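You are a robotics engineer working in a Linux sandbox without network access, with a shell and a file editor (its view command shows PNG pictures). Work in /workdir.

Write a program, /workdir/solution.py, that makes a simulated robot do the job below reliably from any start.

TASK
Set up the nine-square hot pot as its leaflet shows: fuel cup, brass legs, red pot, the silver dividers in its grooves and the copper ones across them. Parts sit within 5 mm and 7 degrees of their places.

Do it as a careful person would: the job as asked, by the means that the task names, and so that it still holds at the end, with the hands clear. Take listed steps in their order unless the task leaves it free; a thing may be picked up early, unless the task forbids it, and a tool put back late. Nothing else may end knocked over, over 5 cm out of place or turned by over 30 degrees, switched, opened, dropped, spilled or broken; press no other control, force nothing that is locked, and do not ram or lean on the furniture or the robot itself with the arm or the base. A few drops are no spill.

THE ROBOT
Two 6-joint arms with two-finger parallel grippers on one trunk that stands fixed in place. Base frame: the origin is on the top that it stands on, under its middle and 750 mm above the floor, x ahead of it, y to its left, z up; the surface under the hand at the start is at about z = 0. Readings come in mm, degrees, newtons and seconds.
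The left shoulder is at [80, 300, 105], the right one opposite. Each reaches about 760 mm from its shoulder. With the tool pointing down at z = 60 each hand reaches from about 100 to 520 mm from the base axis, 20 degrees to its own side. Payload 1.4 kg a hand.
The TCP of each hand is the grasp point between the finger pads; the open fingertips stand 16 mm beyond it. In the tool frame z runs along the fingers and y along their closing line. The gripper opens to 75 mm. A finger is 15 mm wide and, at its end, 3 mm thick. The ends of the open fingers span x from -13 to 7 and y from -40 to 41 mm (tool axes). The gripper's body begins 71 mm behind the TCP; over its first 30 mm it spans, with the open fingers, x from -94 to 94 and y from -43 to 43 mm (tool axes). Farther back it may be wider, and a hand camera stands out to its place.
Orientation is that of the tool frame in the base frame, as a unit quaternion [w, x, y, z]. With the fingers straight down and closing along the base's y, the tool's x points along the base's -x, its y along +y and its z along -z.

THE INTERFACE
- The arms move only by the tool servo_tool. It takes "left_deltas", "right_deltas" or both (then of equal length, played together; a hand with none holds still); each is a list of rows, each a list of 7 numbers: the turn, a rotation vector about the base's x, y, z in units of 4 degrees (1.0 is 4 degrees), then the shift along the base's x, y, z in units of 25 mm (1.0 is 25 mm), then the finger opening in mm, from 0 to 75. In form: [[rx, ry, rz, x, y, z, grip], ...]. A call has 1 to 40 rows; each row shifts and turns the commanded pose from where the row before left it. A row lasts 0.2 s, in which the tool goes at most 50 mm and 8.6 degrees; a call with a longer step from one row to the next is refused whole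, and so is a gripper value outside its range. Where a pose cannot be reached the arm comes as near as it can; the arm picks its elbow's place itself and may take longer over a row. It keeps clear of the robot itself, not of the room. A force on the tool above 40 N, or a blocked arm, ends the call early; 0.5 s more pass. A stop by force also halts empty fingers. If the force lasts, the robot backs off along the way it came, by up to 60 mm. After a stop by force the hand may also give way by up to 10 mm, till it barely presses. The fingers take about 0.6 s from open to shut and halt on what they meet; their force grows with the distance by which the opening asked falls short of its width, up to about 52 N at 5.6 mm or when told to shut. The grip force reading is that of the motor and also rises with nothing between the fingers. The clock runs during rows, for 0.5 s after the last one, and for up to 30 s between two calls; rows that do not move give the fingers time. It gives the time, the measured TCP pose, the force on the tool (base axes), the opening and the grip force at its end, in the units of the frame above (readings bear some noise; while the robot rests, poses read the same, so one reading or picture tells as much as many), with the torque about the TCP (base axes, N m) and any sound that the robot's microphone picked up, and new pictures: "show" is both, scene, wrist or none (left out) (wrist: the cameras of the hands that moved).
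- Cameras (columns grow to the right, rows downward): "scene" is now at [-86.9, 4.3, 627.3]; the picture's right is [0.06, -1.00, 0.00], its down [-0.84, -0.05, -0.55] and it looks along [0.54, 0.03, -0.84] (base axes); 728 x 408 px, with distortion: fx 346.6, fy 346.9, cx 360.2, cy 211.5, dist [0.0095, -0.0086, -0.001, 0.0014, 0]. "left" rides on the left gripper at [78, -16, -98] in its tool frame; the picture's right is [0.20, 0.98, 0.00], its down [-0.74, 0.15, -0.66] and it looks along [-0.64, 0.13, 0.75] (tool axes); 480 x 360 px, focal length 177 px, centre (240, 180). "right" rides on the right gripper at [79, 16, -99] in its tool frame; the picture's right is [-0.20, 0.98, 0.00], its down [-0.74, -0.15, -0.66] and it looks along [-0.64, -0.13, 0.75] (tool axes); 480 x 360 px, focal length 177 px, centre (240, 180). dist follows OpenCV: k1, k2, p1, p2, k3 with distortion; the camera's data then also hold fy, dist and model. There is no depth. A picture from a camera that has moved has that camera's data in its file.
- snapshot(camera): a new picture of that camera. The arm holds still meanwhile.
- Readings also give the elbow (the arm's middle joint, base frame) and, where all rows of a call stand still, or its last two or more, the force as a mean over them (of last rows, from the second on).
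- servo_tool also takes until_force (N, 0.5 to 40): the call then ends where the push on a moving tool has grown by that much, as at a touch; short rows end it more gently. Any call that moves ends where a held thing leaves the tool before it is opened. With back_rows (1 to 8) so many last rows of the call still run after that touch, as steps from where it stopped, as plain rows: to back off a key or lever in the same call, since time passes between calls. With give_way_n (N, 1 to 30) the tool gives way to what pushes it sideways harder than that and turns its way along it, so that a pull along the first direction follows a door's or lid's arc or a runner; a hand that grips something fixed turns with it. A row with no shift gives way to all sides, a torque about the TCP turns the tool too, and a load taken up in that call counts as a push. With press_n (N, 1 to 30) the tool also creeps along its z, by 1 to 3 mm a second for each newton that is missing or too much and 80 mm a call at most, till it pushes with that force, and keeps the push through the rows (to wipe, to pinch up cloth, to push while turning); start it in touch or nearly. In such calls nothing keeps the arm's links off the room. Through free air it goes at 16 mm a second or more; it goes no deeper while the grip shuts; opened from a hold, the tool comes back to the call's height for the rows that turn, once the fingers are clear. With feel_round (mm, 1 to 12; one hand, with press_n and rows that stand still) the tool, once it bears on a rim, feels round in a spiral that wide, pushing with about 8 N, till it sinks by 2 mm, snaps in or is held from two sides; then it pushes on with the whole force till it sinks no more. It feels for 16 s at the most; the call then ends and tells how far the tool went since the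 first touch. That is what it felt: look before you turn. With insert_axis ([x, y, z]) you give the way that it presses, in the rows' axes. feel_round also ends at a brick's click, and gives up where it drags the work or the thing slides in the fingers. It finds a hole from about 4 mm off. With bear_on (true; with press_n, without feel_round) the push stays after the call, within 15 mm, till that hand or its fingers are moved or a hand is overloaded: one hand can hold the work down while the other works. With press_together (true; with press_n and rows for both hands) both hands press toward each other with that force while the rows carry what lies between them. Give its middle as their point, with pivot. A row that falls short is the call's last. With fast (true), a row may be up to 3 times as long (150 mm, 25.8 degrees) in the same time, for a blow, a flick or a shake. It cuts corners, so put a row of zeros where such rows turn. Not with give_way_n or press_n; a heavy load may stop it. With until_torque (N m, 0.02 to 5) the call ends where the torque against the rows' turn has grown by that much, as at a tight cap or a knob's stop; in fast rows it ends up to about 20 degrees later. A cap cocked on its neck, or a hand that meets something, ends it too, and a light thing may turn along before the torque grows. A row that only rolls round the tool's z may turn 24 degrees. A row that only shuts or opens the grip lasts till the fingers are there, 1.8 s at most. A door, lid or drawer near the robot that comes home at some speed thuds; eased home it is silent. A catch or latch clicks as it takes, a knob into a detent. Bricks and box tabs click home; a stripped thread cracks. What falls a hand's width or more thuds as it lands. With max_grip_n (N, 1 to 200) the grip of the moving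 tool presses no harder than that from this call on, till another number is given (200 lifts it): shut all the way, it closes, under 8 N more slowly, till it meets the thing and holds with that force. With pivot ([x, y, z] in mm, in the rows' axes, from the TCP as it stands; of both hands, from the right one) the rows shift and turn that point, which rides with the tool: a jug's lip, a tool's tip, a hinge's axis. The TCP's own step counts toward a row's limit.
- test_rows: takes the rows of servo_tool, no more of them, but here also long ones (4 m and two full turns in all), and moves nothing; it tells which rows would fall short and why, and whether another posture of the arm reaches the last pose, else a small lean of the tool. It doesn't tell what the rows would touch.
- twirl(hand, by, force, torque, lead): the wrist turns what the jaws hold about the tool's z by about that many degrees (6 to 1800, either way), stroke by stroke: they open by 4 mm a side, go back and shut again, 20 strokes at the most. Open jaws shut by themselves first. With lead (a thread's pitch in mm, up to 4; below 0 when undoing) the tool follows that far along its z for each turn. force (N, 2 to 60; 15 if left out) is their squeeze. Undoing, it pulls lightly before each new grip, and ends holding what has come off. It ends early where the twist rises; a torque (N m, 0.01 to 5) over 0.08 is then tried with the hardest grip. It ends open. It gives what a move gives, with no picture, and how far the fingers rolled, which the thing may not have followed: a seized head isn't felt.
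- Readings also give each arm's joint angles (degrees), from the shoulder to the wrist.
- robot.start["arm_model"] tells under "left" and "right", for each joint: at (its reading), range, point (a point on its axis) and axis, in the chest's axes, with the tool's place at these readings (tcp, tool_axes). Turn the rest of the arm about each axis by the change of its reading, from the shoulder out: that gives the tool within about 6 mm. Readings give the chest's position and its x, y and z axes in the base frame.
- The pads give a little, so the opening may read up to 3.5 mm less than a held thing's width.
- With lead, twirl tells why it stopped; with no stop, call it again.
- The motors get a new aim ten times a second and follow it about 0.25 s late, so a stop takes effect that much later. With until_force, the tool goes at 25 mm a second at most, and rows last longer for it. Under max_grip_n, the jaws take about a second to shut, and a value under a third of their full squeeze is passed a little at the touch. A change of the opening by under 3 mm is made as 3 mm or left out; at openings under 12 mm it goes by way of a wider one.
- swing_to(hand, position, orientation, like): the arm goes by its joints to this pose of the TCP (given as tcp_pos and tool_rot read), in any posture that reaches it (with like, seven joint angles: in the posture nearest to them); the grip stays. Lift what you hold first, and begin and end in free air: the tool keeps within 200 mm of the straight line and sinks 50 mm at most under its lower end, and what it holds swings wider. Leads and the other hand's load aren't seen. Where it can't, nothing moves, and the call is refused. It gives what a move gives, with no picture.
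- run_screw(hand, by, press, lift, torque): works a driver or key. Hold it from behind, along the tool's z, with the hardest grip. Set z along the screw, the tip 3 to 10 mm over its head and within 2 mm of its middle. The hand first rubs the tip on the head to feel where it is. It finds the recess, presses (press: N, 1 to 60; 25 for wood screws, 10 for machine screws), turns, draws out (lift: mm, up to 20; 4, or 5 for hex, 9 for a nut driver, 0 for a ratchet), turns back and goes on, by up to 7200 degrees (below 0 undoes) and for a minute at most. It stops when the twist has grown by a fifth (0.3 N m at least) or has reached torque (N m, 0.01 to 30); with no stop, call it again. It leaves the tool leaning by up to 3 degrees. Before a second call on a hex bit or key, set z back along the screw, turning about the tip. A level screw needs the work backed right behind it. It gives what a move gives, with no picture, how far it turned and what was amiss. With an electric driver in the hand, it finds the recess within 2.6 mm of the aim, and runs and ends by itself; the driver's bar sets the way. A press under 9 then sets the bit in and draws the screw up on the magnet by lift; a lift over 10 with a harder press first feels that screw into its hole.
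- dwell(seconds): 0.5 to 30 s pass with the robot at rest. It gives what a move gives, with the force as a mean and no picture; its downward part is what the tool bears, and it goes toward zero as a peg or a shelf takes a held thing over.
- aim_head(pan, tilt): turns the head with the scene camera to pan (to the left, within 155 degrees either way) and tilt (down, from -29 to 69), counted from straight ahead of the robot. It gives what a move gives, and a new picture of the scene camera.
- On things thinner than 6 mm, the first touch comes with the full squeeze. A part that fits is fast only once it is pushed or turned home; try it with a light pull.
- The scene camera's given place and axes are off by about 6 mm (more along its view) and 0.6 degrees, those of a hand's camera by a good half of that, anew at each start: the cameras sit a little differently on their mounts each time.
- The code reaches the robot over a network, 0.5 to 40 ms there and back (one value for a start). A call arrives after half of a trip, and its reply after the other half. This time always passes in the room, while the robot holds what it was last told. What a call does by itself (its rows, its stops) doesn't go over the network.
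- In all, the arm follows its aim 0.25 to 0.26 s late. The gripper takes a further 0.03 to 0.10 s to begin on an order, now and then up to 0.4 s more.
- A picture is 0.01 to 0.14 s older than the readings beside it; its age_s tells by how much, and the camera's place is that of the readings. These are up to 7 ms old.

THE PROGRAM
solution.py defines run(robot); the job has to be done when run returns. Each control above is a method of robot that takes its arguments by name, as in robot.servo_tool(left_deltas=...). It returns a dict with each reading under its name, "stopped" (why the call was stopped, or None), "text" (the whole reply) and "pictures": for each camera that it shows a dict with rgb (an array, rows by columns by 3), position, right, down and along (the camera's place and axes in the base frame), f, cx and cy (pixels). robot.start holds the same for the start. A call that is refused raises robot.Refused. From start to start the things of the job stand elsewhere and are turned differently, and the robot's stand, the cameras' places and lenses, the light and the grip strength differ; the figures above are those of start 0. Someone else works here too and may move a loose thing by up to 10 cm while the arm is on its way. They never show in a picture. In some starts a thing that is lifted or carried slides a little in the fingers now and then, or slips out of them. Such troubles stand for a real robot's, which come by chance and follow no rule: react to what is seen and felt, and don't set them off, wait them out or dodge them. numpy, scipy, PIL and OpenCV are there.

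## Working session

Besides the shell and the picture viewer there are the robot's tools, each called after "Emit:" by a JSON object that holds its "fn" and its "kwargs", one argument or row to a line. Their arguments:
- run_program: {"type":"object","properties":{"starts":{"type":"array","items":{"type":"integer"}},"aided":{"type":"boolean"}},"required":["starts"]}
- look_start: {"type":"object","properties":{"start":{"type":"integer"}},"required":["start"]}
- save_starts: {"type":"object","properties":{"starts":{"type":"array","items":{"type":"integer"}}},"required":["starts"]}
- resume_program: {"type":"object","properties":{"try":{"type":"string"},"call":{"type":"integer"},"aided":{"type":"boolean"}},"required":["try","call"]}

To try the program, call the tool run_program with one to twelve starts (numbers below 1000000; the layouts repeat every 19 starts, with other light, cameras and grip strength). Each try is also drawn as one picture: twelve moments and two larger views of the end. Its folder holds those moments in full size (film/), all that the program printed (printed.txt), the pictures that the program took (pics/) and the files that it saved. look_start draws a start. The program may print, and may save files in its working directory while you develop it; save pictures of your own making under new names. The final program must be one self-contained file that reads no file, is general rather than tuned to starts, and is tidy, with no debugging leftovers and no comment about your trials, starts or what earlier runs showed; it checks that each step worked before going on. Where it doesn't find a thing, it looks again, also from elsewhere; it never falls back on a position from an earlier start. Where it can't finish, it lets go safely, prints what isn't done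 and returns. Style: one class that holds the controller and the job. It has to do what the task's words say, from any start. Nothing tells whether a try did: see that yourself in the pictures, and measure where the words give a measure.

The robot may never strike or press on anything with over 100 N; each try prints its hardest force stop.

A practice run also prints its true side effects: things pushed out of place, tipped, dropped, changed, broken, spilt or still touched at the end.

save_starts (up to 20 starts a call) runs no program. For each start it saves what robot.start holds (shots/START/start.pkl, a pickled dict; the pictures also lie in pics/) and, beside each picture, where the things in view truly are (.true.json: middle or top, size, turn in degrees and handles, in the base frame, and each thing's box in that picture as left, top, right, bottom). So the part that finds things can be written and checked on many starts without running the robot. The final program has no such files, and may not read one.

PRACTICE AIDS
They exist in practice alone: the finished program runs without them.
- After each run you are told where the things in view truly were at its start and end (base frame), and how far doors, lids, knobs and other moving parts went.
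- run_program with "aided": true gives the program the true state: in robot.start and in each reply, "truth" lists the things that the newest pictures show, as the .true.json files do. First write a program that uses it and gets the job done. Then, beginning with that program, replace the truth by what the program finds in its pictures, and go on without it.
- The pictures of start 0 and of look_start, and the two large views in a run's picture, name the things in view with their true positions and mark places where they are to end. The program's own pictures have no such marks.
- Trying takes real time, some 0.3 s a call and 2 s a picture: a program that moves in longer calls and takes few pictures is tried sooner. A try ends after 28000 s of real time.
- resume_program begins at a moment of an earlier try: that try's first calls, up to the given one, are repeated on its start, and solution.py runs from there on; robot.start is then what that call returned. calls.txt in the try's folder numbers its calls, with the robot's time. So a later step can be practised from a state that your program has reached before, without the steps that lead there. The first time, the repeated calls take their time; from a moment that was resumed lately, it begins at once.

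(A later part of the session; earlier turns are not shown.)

Emit:
{"fn": "run_program", "kwargs": {
  "starts": [87,88,89,90,91,92,93,94,95,96,97,98]
}}

```text
start 87: the program ran to its end; ended at 779 s after 413 calls; force stops 0; side effects: none; picture: runs/029_start87/film.png
truly, at the start (base frame, mm): cast iron stove plate middle [262.0, 53.0, 14.0], turned 167.0 degrees; fuel cup middle [449.0, 152.0, 19.0], turned -104.0 degrees; brass stove leg middle [433.0, -260.0, 54.0], turned -93.0 degrees; brass stove leg middle [437.0, -169.0, 54.0], turned -93.0 degrees; brass stove leg middle [476.0, -263.0, 54.0], turned -93.0 degrees; brass stove leg middle [480.0, -171.0, 54.0], turned -93.0 degrees; red hot pot middle [327.0, 309.0, 32.0], turned -3.0 degrees; silver divider middle [290.0, -207.0, 34.0], turned -93.0 degrees; silver divider middle [325.0, -209.0, 34.0], turned -93.0 degrees; copper divider middle [360.0, -210.0, 34.0], turned -93.0 degrees; copper divider middle [395.0, -212.0, 34.0], turned -93.0 degrees; blue drying rack middle [384.0, -212.0, 11.0], turned -93.0 degrees; end board middle [294.0, -445.0, 24.0], turned -90.0 degrees; square dish middle [387.0, 478.0, 14.0], turned -84.0 degrees; grooved side board middle [390.0, -495.0, 29.0], turned -90.0 degrees; grooved side board middle [342.0, -495.0, 29.0], turned -90.0 degrees
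truly, at the end (base frame, mm): cast iron stove plate middle [262.0, 53.0, 14.0], turned 167.0 degrees; brass stove leg middle [196.0, 11.0, 58.0], turned -148.0 degrees; brass stove leg middle [221.0, 119.0, 58.0], turned 122.0 degrees; red hot pot middle [259.0, 53.0, 120.0], turned -13.0 degrees; silver divider middle [267.0, 86.0, 118.0], turned -13.0 degrees; silver divider middle [252.0, 22.0, 118.0], turned -13.0 degrees; copper divider middle [229.0, 62.0, 118.0], turned -103.0 degrees; copper divider middle [292.0, 46.0, 118.0], turned -103.0 degrees; end board middle [294.0, -445.0, 24.0], turned -90.0 degrees; small triangular dish middle [257.0, 492.0, 14.0], turned -170.0 degrees; grooved side board middle [342.0, -495.0, 29.0], turned -90.0 degrees; end board middle [294.0, -545.0, 24.0], turned -90.0 degrees; green drying rack middle [342.0, -495.0, 1.0], turned -90.0 degrees; grooved side board middle [390.0, -495.0, 29.0], turned -90.0 degrees; ribbed drain board middle [177.0, -500.0, -1.0], turned -86.0 degrees; square dish middle [387.0, 478.0, 14.0], turned -84.0 degrees
The hot pot is set up.
cpu 123.157580472 calls 413 t 779.4

start 88: the program ran to its end; ended at 809 s after 409 calls; force stops 0; side effects: none; picture: runs/029_start88/film.png
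truly, at the start (base frame, mm): cast iron stove plate middle [316.0, 29.0, 14.0], turned -107.0 degrees; fuel cup middle [492.0, 123.0, 19.0], turned 88.0 degrees; brass stove leg middle [405.0, -268.0, 54.0], turned -82.0 degrees; brass stove leg middle [392.0, -177.0, 54.0], turned -82.0 degrees; brass stove leg middle [447.0, -262.0, 54.0], turned -82.0 degrees; brass stove leg middle [435.0, -171.0, 54.0], turned -82.0 degrees; red hot pot middle [271.0, 300.0, 32.0], turned -5.0 degrees; silver divider middle [255.0, -242.0, 34.0], turned -82.0 degrees; silver divider middle [290.0, -238.0, 34.0], turned -82.0 degrees; copper divider middle [324.0, -233.0, 34.0], turned -82.0 degrees; copper divider middle [359.0, -228.0, 34.0], turned -82.0 degrees; blue drying rack middle [348.0, -229.0, 11.0], turned -82.0 degrees; end board middle [294.0, -445.0, 24.0], turned -90.0 degrees; square dish middle [387.0, 478.0, 14.0], turned -84.0 degrees; grooved side board middle [390.0, -495.0, 29.0], turned -90.0 degrees; grooved side board middle [342.0, -495.0, 29.0], turned -90.0 degrees
truly, at the end (base frame, mm): cast iron stove plate middle [316.0, 29.0, 14.0], turned -107.0 degrees; brass stove leg middle [280.0, 97.0, 58.0], turned 118.0 degrees; brass stove leg middle [247.0, -8.0, 58.0], turned -153.0 degrees; red hot pot middle [316.0, 30.0, 120.0], turned -17.0 degrees; silver divider middle [306.0, -1.0, 118.0], turned -17.0 degrees; silver divider middle [326.0, 62.0, 118.0], turned -17.0 degrees; copper divider middle [348.0, 21.0, 118.0], turned -107.0 degrees; copper divider middle [285.0, 41.0, 118.0], turned -107.0 degrees; end board middle [294.0, -445.0, 24.0], turned -90.0 degrees; small triangular dish middle [257.0, 492.0, 14.0], turned -170.0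 degrees; grooved side board middle [342.0, -495.0, 29.0], turned -90.0 degrees; end board middle [294.0, -545.0, 24.0], turned -90.0 degrees; green drying rack middle [342.0, -495.0, 1.0], turned -90.0 degrees; grooved side board middle [390.0, -495.0, 29.0], turned -90.0 degrees; ribbed drain board middle [177.0, -500.0, -1.0], turned -86.0 degrees; square dish middle [387.0, 478.0, 14.0], turned -84.0 degrees
The hot pot is set up.
cpu 143.315667581 calls 409 t 809.1

start 89: the program ran to its end; ended at 717 s after 392 calls; force stops 0; side effects: none; picture: runs/029_start89/film.png
truly, at the start (base frame, mm): cast iron stove plate middle [339.0, -68.0, 14.0], turned -89.0 degrees; fuel cup middle [497.0, 65.0, 19.0], turned 90.0 degrees; brass stove leg middle [366.0, -367.0, 54.0], turned -99.0 degrees; brass stove leg middle [381.0, -276.0, 54.0], turned -99.0 degrees; brass stove leg middle [408.0, -374.0, 54.0], turned -99.0 degrees; brass stove leg middle [423.0, -283.0, 54.0], turned -99.0 degrees; red hot pot middle [373.0, 208.0, 32.0], turned -5.0 degrees; silver divider middle [230.0, -297.0, 34.0], turned -99.0 degrees; silver divider middle [265.0, -303.0, 34.0], turned -99.0 degrees; copper divider middle [299.0, -309.0, 34.0], turned -99.0 degrees; copper divider middle [334.0, -315.0, 34.0], turned -99.0 degrees; square dish middle [387.0, 378.0, 14.0], turned -84.0 degrees; blue drying rack middle [323.0, -313.0, 11.0], turned -99.0 degrees; small triangular dish middle [497.0, 430.0, 14.0], turned -82.0 degrees; small triangular dish middle [257.0, 392.0, 14.0], turned -170.0 degrees; end board middle [294.0, -545.0, 24.0], turned -90.0 degrees
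truly, at the end (base frame, mm): cast iron stove plate middle [339.0, -68.0, 14.0], turned -89.0 degrees; brass stove leg middle [283.0, -14.0, 58.0], turned 136.0 degrees; brass stove leg middle [285.0, -124.0, 58.0], turned -134.0 degrees; red hot pot middle [341.0, -67.0, 120.0], turned -88.0 degrees; silver divider middle [373.0, -66.0, 118.0], turned -88.0 degrees; silver divider middle [307.0, -68.0, 118.0], turned -88.0 degrees; copper divider middle [339.0, -34.0, 118.0], turned -179.0 degrees; copper divider middle [342.0, -100.0, 118.0], turned -178.0 degrees; end board middle [294.0, -545.0, 24.0], turned -90.0 degrees; small triangular dish middle [257.0, 392.0, 14.0], turned -170.0 degrees; lacquer tray middle [317.0, 565.0, 9.0], turned -90.0 degrees; grooved side board middle [342.0, -595.0, 29.0], turned -90.0 degrees; square dish middle [387.0, 378.0, 14.0], turned -84.0 degrees; green drying rack middle [342.0, -595.0, 1.0], turned -90.0 degrees; end board middle [294.0, -645.0, 24.0], turned -90.0 degrees; grooved side board middle [390.0, -595.0, 29.0], turned -90.0 degrees
The hot pot is set up.
cpu 122.793226161 calls 392 t 716.9

start 90: the program ran to its end; ended at 698 s after 353 calls; force stops 0; side effects: none; picture: runs/029_start90/film.png
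truly, at the start (base frame, mm): cast iron stove plate middle [226.0, 35.0, 14.0], turned -160.0 degrees; fuel cup middle [472.0, 119.0, 19.0], turned 60.0 degrees; brass stove leg middle [348.0, -284.0, 54.0], turned -99.0 degrees; brass stove leg middle [362.0, -193.0, 54.0], turned -99.0 degrees; brass stove leg middle [390.0, -290.0, 54.0], turned -99.0 degrees; brass stove leg middle [405.0, -200.0, 54.0], turned -99.0 degrees; red hot pot middle [344.0, 296.0, 32.0], turned 1.0 degrees; silver divider middle [212.0, -215.0, 34.0], turned -99.0 degrees; silver divider middle [246.0, -221.0, 34.0], turned -99.0 degrees; copper divider middle [281.0, -226.0, 34.0], turned -99.0 degrees; copper divider middle [316.0, -232.0, 34.0], turned -99.0 degrees; blue drying rack middle [305.0, -230.0, 11.0], turned -99.0 degrees; end board middle [294.0, -445.0, 24.0], turned -90.0 degrees; square dish middle [387.0, 478.0, 14.0], turned -84.0 degrees; grooved side board middle [390.0, -495.0, 29.0], turned -90.0 degrees; grooved side board middle [342.0, -495.0, 29.0], turned -90.0 degrees
truly, at the end (base frame, mm): cast iron stove plate middle [226.0, 35.0, 14.0], turned -160.0 degrees; brass stove leg middle [258.0, 104.0, 58.0], turned 64.0 degrees; brass stove leg middle [156.0, 68.0, 58.0], turned 155.0 degrees; brass stove leg middle [193.0, -35.0, 58.0], turned -116.0 degrees; red hot pot middle [226.0, 35.0, 120.0], turned -70.0 degrees; silver divider middle [195.0, 25.0, 118.0], turned -70.0 degrees; silver divider middle [257.0, 47.0, 118.0], turned -70.0 degrees; copper divider middle [237.0, 5.0, 118.0], turned -160.0 degrees; copper divider middle [215.0, 67.0, 118.0], turned -161.0 degrees; end board middle [294.0, -445.0, 24.0], turned -90.0 degrees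; small triangular dish middle [257.0, 492.0, 14.0], turned -170.0 degrees; grooved side board middle [342.0, -495.0, 29.0], turned -90.0 degrees; end board middle [294.0, -545.0, 24.0], turned -90.0 degrees; green drying rack middle [342.0, -495.0, 1.0], turned -90.0 degrees; grooved side board middle [390.0, -495.0, 29.0], turned -90.0 degrees; ribbed drain board middle [177.0, -500.0, -1.0], turned -86.0 degrees
The hot pot is set up.
cpu 110.396248935 calls 353 t 698.4

start 91: the program ran to its end; ended at 719 s after 375 calls; force stops 0; side effects: none; picture: runs/029_start91/film.png
truly, at the start (base frame, mm): cast iron stove plate middle [298.0, -29.0, 14.0], turned -103.0 degrees; fuel cup middle [483.0, 30.0, 19.0], turned 163.0 degrees; brass stove leg middle [426.0, -341.0, 54.0], turned -90.0 degrees; brass stove leg middle [426.0, -249.0, 54.0], turned -90.0 degrees; brass stove leg middle [469.0, -341.0, 54.0], turned -90.0 degrees; brass stove leg middle [469.0, -249.0, 54.0], turned -90.0 degrees; red hot pot middle [330.0, 259.0, 32.0], turned -5.0 degrees; silver divider middle [281.0, -295.0, 34.0], turned -90.0 degrees; silver divider middle [316.0, -295.0, 34.0], turned -90.0 degrees; copper divider middle [351.0, -295.0, 34.0], turned -90.0 degrees; copper divider middle [386.0, -295.0, 34.0], turned -90.0 degrees; blue drying rack middle [375.0, -295.0, 11.0], turned -90.0 degrees; square dish middle [387.0, 428.0, 14.0], turned -84.0 degrees; small triangular dish middle [497.0, 480.0, 14.0], turned -82.0 degrees; small triangular dish middle [257.0, 442.0, 14.0], turned -170.0 degrees; end board middle [294.0, -495.0, 24.0], turned -90.0 degrees
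truly, at the end (base frame, mm): cast iron stove plate middle [298.0, -29.0, 14.0], turned -103.0 degrees; brass stove leg middle [257.0, 37.0, 58.0], turned 122.0 degrees; brass stove leg middle [232.0, -69.0, 58.0], turned -148.0 degrees; red hot pot middle [298.0, -29.0, 120.0], turned -13.0 degrees; silver divider middle [305.0, 4.0, 118.0], turned -13.0 degrees; silver divider middle [290.0, -60.0, 118.0], turned 167.0 degrees; copper divider middle [330.0, -35.0, 118.0], turned -103.0 degrees; copper divider middle [266.0, -20.0, 118.0], turned 77.0 degrees; end board middle [294.0, -495.0, 24.0], turned -90.0 degrees; small triangular dish middle [257.0, 442.0, 14.0], turned -170.0 degrees; grooved side board middle [342.0, -545.0, 29.0], turned -90.0 degrees; end board middle [294.0, -595.0, 24.0], turned -90.0 degrees; green drying rack middle [342.0, -545.0, 1.0], turned -90.0 degrees; grooved side board middle [390.0, -545.0, 29.0], turned -90.0 degrees; ribbed drain board middle [177.0, -550.0, -1.0], turned -86.0 degrees; square dish middle [387.0, 428.0, 14.0], turned -84.0 degrees
The hot pot is set up.
cpu 119.490219387 calls 375 t 719.2

start 92: the program ran to its end; ended at 920 s after 433 calls; force stops 0; side effects: none; picture: runs/029_start92/film.png
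truly, at the start (base frame, mm): cast iron stove plate middle [256.0, 40.0, 14.0], turned 173.0 degrees; fuel cup middle [495.0, 188.0, 19.0], turned 92.0 degrees; brass stove leg middle [363.0, -288.0, 54.0], turned -93.0 degrees; brass stove leg middle [367.0, -196.0, 54.0], turned -93.0 degrees; brass stove leg middle [406.0, -290.0, 54.0], turned -93.0 degrees; brass stove leg middle [410.0, -198.0, 54.0], turned -93.0 degrees; red hot pot middle [307.0, 310.0, 32.0], turned -5.0 degrees; silver divider middle [220.0, -234.0, 34.0], turned -93.0 degrees; silver divider middle [255.0, -236.0, 34.0], turned -93.0 degrees; copper divider middle [290.0, -237.0, 34.0], turned -93.0 degrees; copper divider middle [325.0, -239.0, 34.0], turned -93.0 degrees; blue drying rack middle [314.0, -239.0, 11.0], turned -93.0 degrees; end board middle [294.0, -445.0, 24.0], turned -90.0 degrees; square dish middle [387.0, 478.0, 14.0], turned -84.0 degrees; grooved side board middle [390.0, -495.0, 29.0], turned -90.0 degrees; grooved side board middle [342.0, -495.0, 29.0], turned -90.0 degrees
truly, at the end (base frame, mm): cast iron stove plate middle [256.0, 40.0, 14.0], turned 173.0 degrees; brass stove leg middle [208.0, 102.0, 58.0], turned 128.0 degrees; brass stove leg middle [195.0, -7.0, 58.0], turned -142.0 degrees; red hot pot middle [255.0, 41.0, 120.0], turned -8.0 degrees; silver divider middle [260.0, 73.0, 118.0], turned -8.0 degrees; silver divider middle [250.0, 8.0, 118.0], turned -8.0 degrees; copper divider middle [223.0, 45.0, 118.0], turned -98.0 degrees; copper divider middle [288.0, 37.0, 118.0], turned -98.0 degrees; end board middle [294.0, -445.0, 24.0], turned -90.0 degrees; small triangular dish middle [257.0, 492.0, 14.0], turned -170.0 degrees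; grooved side board middle [342.0, -495.0, 29.0], turned -90.0 degrees; end board middle [294.0, -545.0, 24.0], turned -90.0 degrees; green drying rack middle [342.0, -495.0, 1.0], turned -90.0 degrees; grooved side board middle [390.0, -495.0, 29.0], turned -90.0 degrees; ribbed drain board middle [177.0, -500.0, -1.0], turned -86.0 degrees; square dish middle [387.0, 478.0, 14.0], turned -84.0 degrees
   #243 STOPPED stopped in row 5 (right hand): the held thing left the tool; the commanded pose is now the measured one
Trouble: the right arm stopped short: stopped in row 5 (right hand): the held thing left the tool; the commanded pose is now the measured one.
!! found silver 2 at [ 256. -242.   33.] tilt 0 true None tilt None  cpu 101
The hot pot is set up.
cpu 218.098087451 calls 433 t 920.4

start 93: the program ran to its end; ended at 740 s after 382 calls; force stops 0; side effects: none; picture: runs/029_start93/film.png
truly, at the start (base frame, mm): cast iron stove plate middle [239.0, 41.0, 14.0], turned 73.0 degrees; fuel cup middle [439.0, 116.0, 19.0], turned -77.0 degrees; brass stove leg middle [346.0, -284.0, 54.0], turned -91.0 degrees; brass stove leg middle [349.0, -192.0, 54.0], turned -91.0 degrees; brass stove leg middle [389.0, -285.0, 54.0], turned -91.0 degrees; brass stove leg middle [392.0, -193.0, 54.0], turned -91.0 degrees; red hot pot middle [320.0, 291.0, 32.0], turned -2.0 degrees; silver divider middle [203.0, -234.0, 34.0], turned -91.0 degrees; silver divider middle [238.0, -235.0, 34.0], turned -91.0 degrees; copper divider middle [273.0, -236.0, 34.0], turned -91.0 degrees; copper divider middle [308.0, -236.0, 34.0], turned -91.0 degrees; blue drying rack middle [297.0, -236.0, 11.0], turned -91.0 degrees; end board middle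 [294.0, -445.0, 24.0], turned -90.0 degrees; square dish middle [387.0, 478.0, 14.0], turned -84.0 degrees; grooved side board middle [390.0, -495.0, 29.0], turned -90.0 degrees; grooved side board middle [342.0, -495.0, 29.0], turned -90.0 degrees
truly, at the end (base frame, mm): cast iron stove plate middle [239.0, 41.0, 14.0], turned 73.0 degrees; brass stove leg middle [171.0, 5.0, 58.0], turned -152.0 degrees; brass stove leg middle [203.0, 109.0, 58.0], turned 118.0 degrees; red hot pot middle [238.0, 42.0, 120.0], turned -17.0 degrees; silver divider middle [247.0, 73.0, 118.0], turned -17.0 degrees; silver divider middle [228.0, 10.0, 118.0], turned -17.0 degrees; copper divider middle [206.0, 51.0, 118.0], turned -107.0 degrees; copper divider middle [270.0, 32.0, 118.0], turned -107.0 degrees; end board middle [294.0, -445.0, 24.0], turned -90.0 degrees; small triangular dish middle [257.0, 492.0, 14.0], turned -170.0 degrees; grooved side board middle [342.0, -495.0, 29.0], turned -90.0 degrees; end board middle [294.0, -545.0, 24.0], turned -90.0 degrees; green drying rack middle [342.0, -495.0, 1.0], turned -90.0 degrees; grooved side board middle [390.0, -495.0, 29.0], turned -90.0 degrees; ribbed drain board middle [177.0, -500.0, -1.0], turned -86.0 degrees; square dish middle [387.0, 478.0, 14.0], turned -84.0 degrees
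The hot pot is set up.
cpu 115.694824501 calls 382 t 739.5

start 94: the program ran to its end; ended at 760 s after 389 calls; force stops 0; side effects: none; picture: runs/029_start94/film.png
truly, at the start (base frame, mm): cast iron stove plate middle [280.0, 31.0, 14.0], turned 158.0 degrees; fuel cup middle [481.0, 87.0, 19.0], turned 73.0 degrees; brass stove leg middle [431.0, -271.0, 54.0], turned -82.0 degrees; brass stove leg middle [419.0, -179.0, 54.0], turned -82.0 degrees; brass stove leg middle [473.0, -265.0, 54.0], turned -82.0 degrees; brass stove leg middle [461.0, -174.0, 54.0], turned -82.0 degrees; red hot pot middle [339.0, 317.0, 32.0], turned 2.0 degrees; silver divider middle [281.0, -244.0, 34.0], turned -82.0 degrees; silver divider middle [316.0, -239.0, 34.0], turned -82.0 degrees; copper divider middle [350.0, -235.0, 34.0], turned -82.0 degrees; copper divider middle [385.0, -230.0, 34.0], turned -82.0 degrees; blue drying rack middle [374.0, -232.0, 11.0], turned -82.0 degrees; end board middle [294.0, -445.0, 24.0], turned -90.0 degrees; square dish middle [387.0, 478.0, 14.0], turned -84.0 degrees; grooved side board middle [390.0, -495.0, 29.0], turned -90.0 degrees; grooved side board middle [342.0, -495.0, 29.0], turned -90.0 degrees
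truly, at the end (base frame, mm): cast iron stove plate middle [280.0, 31.0, 14.0], turned 158.0 degrees; brass stove leg middle [209.0, 1.0, 58.0], turned -157.0 degrees; brass stove leg middle [250.0, 102.0, 58.0], turned 113.0 degrees; red hot pot middle [279.0, 33.0, 120.0], turned -22.0 degrees; silver divider middle [292.0, 64.0, 118.0], turned -22.0 degrees; silver divider middle [267.0, 3.0, 118.0], turned -22.0 degrees; copper divider middle [310.0, 21.0, 118.0], turned 68.0 degrees; copper divider middle [249.0, 46.0, 118.0], turned 68.0 degrees; end board middle [294.0, -445.0, 24.0], turned -90.0 degrees; grooved side board middle [342.0, -495.0, 29.0], turned -90.0 degrees; small triangular dish middle [257.0, 492.0, 14.0], turned -170.0 degrees; end board middle [294.0, -545.0, 24.0], turned -90.0 degrees; green drying rack middle [342.0, -495.0, 1.0], turned -90.0 degrees; grooved side board middle [390.0, -495.0, 29.0], turned -90.0 degrees; ribbed drain board middle [177.0, -500.0, -1.0], turned -86.0 degrees; square dish middle [387.0, 478.0, 14.0], turned -84.0 degrees
The hot pot is set up.
cpu 124.087390659 calls 389 t 760.3

start 95: the program ran to its end; ended at 752 s after 396 calls; force stops 0; side effects: none; picture: runs/029_start95/film.png
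truly, at the start (base frame, mm): cast iron stove plate middle [300.0, 35.0, 14.0], turned -116.0 degrees; fuel cup middle [482.0, 125.0, 19.0], turned 88.0 degrees; brass stove leg middle [445.0, -276.0, 54.0], turned -89.0 degrees; brass stove leg middle [443.0, -184.0, 54.0], turned -89.0 degrees; brass stove leg middle [488.0, -275.0, 54.0], turned -89.0 degrees; brass stove leg middle [486.0, -183.0, 54.0], turned -89.0 degrees; red hot pot middle [338.0, 314.0, 32.0], turned -3.0 degrees; silver divider middle [299.0, -233.0, 34.0], turned -89.0 degrees; silver divider middle [334.0, -232.0, 34.0], turned -89.0 degrees; copper divider middle [369.0, -231.0, 34.0], turned -89.0 degrees; copper divider middle [404.0, -231.0, 34.0], turned -89.0 degrees; blue drying rack middle [393.0, -231.0, 11.0], turned -89.0 degrees; end board middle [294.0, -445.0, 24.0], turned -90.0 degrees; square dish middle [387.0, 478.0, 14.0], turned -84.0 degrees; grooved side board middle [390.0, -495.0, 29.0], turned -90.0 degrees; grooved side board middle [342.0, -495.0, 29.0], turned -90.0 degrees
truly, at the end (base frame, mm): cast iron stove plate middle [300.0, 35.0, 14.0], turned -116.0 degrees; brass stove leg middle [226.0, 9.0, 58.0], turned -161.0 degrees; brass stove leg middle [275.0, 107.0, 58.0], turned 109.0 degrees; red hot pot middle [298.0, 34.0, 120.0], turned -25.0 degrees; silver divider middle [311.0, 64.0, 118.0], turned -25.0 degrees; silver divider middle [283.0, 5.0, 118.0], turned -25.0 degrees; copper divider middle [328.0, 21.0, 118.0], turned 65.0 degrees; copper divider middle [268.0, 49.0, 118.0], turned -115.0 degrees; end board middle [294.0, -445.0, 24.0], turned -90.0 degrees; grooved side board middle [342.0, -495.0, 29.0], turned -90.0 degrees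; small triangular dish middle [257.0, 492.0, 14.0], turned -170.0 degrees; end board middle [294.0, -545.0, 24.0], turned -90.0 degrees; green drying rack middle [342.0, -495.0, 1.0], turned -90.0 degrees; grooved side board middle [390.0, -495.0, 29.0], turned -90.0 degrees; ribbed drain board middle [177.0, -500.0, -1.0], turned -86.0 degrees; square dish middle [387.0, 478.0, 14.0], turned -84.0 degrees
The hot pot is set up.
cpu 114.187509912 calls 396 t 751.8

start 96: the program ran to its end; ended at 860 s after 451 calls; force stops 0; side effects: none; picture: runs/029_start96/film.png
truly, at the start (base frame, mm): cast iron stove plate middle [413.0, 10.0, 14.0], turned -7.0 degrees; fuel cup middle [497.0, 165.0, 19.0], turned 90.0 degrees; brass stove leg middle [361.0, -272.0, 54.0], turned -90.0 degrees; brass stove leg middle [362.0, -180.0, 54.0], turned -90.0 degrees; brass stove leg middle [404.0, -272.0, 54.0], turned -90.0 degrees; brass stove leg middle [405.0, -180.0, 54.0], turned -90.0 degrees; red hot pot middle [308.0, 268.0, 32.0], turned 1.0 degrees; silver divider middle [216.0, -225.0, 34.0], turned -90.0 degrees; silver divider middle [251.0, -225.0, 34.0], turned -90.0 degrees; copper divider middle [286.0, -225.0, 34.0], turned -90.0 degrees; copper divider middle [321.0, -225.0, 34.0], turned -90.0 degrees; blue drying rack middle [310.0, -225.0, 11.0], turned -90.0 degrees; end board middle [294.0, -445.0, 24.0], turned -90.0 degrees; square dish middle [387.0, 478.0, 14.0], turned -84.0 degrees; grooved side board middle [390.0, -495.0, 29.0], turned -90.0 degrees; grooved side board middle [342.0, -495.0, 29.0], turned -90.0 degrees
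truly, at the end (base frame, mm): cast iron stove plate middle [413.0, 10.0, 14.0], turned -7.0 degrees; brass stove leg middle [353.0, -38.0, 58.0], turned -142.0 degrees; brass stove leg middle [365.0, 71.0, 58.0], turned 128.0 degrees; red hot pot middle [413.0, 12.0, 120.0], turned -7.0 degrees; silver divider middle [409.0, -21.0, 118.0], turned -7.0 degrees; silver divider middle [417.0, 44.0, 118.0], turned -7.0 degrees; copper divider middle [446.0, 8.0, 118.0], turned -97.0 degrees; copper divider middle [381.0, 16.0, 118.0], turned -97.0 degrees; end board middle [294.0, -445.0, 24.0], turned -90.0 degrees; small triangular dish middle [257.0, 492.0, 14.0], turned -170.0 degrees; grooved side board middle [342.0, -495.0, 29.0], turned -90.0 degrees; end board middle [294.0, -545.0, 24.0], turned -90.0 degrees; green drying rack middle [342.0, -495.0, 1.0], turned -90.0 degrees; grooved side board middle [390.0, -495.0, 29.0], turned -90.0 degrees; ribbed drain board middle [177.0, -500.0, -1.0], turned -86.0 degrees; square dish middle [387.0, 478.0, 14.0], turned -84.0 degrees
The hot pot is set up.
cpu 134.099176486 calls 451 t 860.2

start 97: the program ran to its end; ended at 770 s after 390 calls; force stops 0; side effects: none; picture: runs/029_start97/film.png
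truly, at the start (base frame, mm): cast iron stove plate middle [236.0, 2.0, 14.0], turned -179.0 degrees; fuel cup middle [464.0, 25.0, 19.0], turned -43.0 degrees; brass stove leg middle [462.0, -273.0, 54.0], turned -86.0 degrees; brass stove leg middle [455.0, -181.0, 54.0], turned -86.0 degrees; brass stove leg middle [505.0, -269.0, 54.0], turned -86.0 degrees; brass stove leg middle [498.0, -178.0, 54.0], turned -86.0 degrees; red hot pot middle [265.0, 236.0, 32.0], turned 1.0 degrees; silver divider middle [314.0, -238.0, 34.0], turned -86.0 degrees; silver divider middle [349.0, -235.0, 34.0], turned -86.0 degrees; copper divider middle [384.0, -232.0, 34.0], turned -86.0 degrees; copper divider middle [418.0, -230.0, 34.0], turned -86.0 degrees; blue drying rack middle [407.0, -230.0, 11.0], turned -86.0 degrees; end board middle [294.0, -445.0, 24.0], turned -90.0 degrees; square dish middle [387.0, 478.0, 14.0], turned -84.0 degrees; grooved side board middle [390.0, -495.0, 29.0], turned -90.0 degrees; grooved side board middle [342.0, -495.0, 29.0], turned -90.0 degrees
truly, at the end (base frame, mm): cast iron stove plate middle [236.0, 2.0, 14.0], turned -179.0 degrees; brass stove leg middle [181.0, 56.0, 58.0], turned 136.0 degrees; brass stove leg middle [183.0, -54.0, 58.0], turned -134.0 degrees; red hot pot middle [234.0, 1.0, 120.0], turned 1.0 degrees; silver divider middle [235.0, -32.0, 118.0], turned -179.0 degrees; silver divider middle [234.0, 34.0, 118.0], turned 1.0 degrees; copper divider middle [201.0, 1.0, 118.0], turned -89.0 degrees; copper divider middle [268.0, 2.0, 118.0], turned 91.0 degrees; end board middle [294.0, -445.0, 24.0], turned -90.0 degrees; grooved side board middle [342.0, -495.0, 29.0], turned -90.0 degrees;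 small triangular dish middle [257.0, 492.0, 14.0], turned -170.0 degrees; end board middle [294.0, -545.0, 24.0], turned -90.0 degrees; green drying rack middle [342.0, -495.0, 1.0], turned -90.0 degrees; grooved side board middle [390.0, -495.0, 29.0], turned -90.0 degrees; ribbed drain board middle [177.0, -500.0, -1.0], turned -86.0 degrees; square dish middle [387.0, 478.0, 14.0], turned -84.0 degrees
The hot pot is set up.
cpu 119.37042788 calls 390 t 770.0

start 98: the program ran to its end; ended at 803 s after 431 calls; force stops 0; side effects: none; picture: runs/029_start98/film.png
truly, at the start (base frame, mm): cast iron stove plate middle [213.0, -10.0, 14.0], turned -32.0 degrees; fuel cup middle [432.0, 23.0, 19.0], turned 83.0 degrees; brass stove leg middle [377.0, -314.0, 54.0], turned -88.0 degrees; brass stove leg middle [374.0, -222.0, 54.0], turned -88.0 degrees; brass stove leg middle [420.0, -313.0, 54.0], turned -88.0 degrees; brass stove leg middle [417.0, -221.0, 54.0], turned -88.0 degrees; red hot pot middle [331.0, 266.0, 32.0], turned 2.0 degrees; silver divider middle [231.0, -272.0, 34.0], turned -88.0 degrees; silver divider middle [266.0, -271.0, 34.0], turned -88.0 degrees; copper divider middle [301.0, -270.0, 34.0], turned -88.0 degrees; copper divider middle [336.0, -269.0, 34.0], turned -88.0 degrees; blue drying rack middle [325.0, -269.0, 11.0], turned -88.0 degrees; square dish middle [337.0, 428.0, 14.0], turned -84.0 degrees; small triangular dish middle [447.0, 480.0, 14.0], turned -82.0 degrees; end board middle [244.0, -495.0, 24.0], turned -90.0 degrees; grooved side board middle [340.0, -545.0, 29.0], turned -90.0 degrees
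truly, at the end (base frame, mm): cast iron stove plate middle [213.0, -10.0, 14.0], turned -32.0 degrees; brass stove leg middle [137.0, -27.0, 58.0], turned -167.0 degrees; brass stove leg middle [196.0, 66.0, 58.0], turned 103.0 degrees; red hot pot middle [212.0, -9.0, 120.0], turned -33.0 degrees; silver divider middle [230.0, 19.0, 118.0], turned -33.0 degrees; silver divider middle [195.0, -37.0, 118.0], turned -33.0 degrees; copper divider middle [185.0, 9.0, 118.0], turned -123.0 degrees; copper divider middle [240.0, -28.0, 118.0], turned -123.0 degrees; end board middle [244.0, -495.0, 24.0], turned -90.0 degrees; grooved side board middle [292.0, -545.0, 29.0], turned -90.0 degrees; small triangular dish middle [207.0, 442.0, 14.0], turned -170.0 degrees; grooved side board middle [340.0, -545.0, 29.0], turned -90.0 degrees; square dish middle [337.0, 428.0, 14.0], turned -84.0 degrees; green drying rack middle [292.0, -545.0, 1.0], turned -90.0 degrees; end board middle [244.0, -595.0, 24.0], turned -90.0 degrees; lacquer tray middle [267.0, 615.0, 9.0], turned -90.0 degrees
The hot pot is set up.
cpu 128.667658569 calls 431 t 803.0
```

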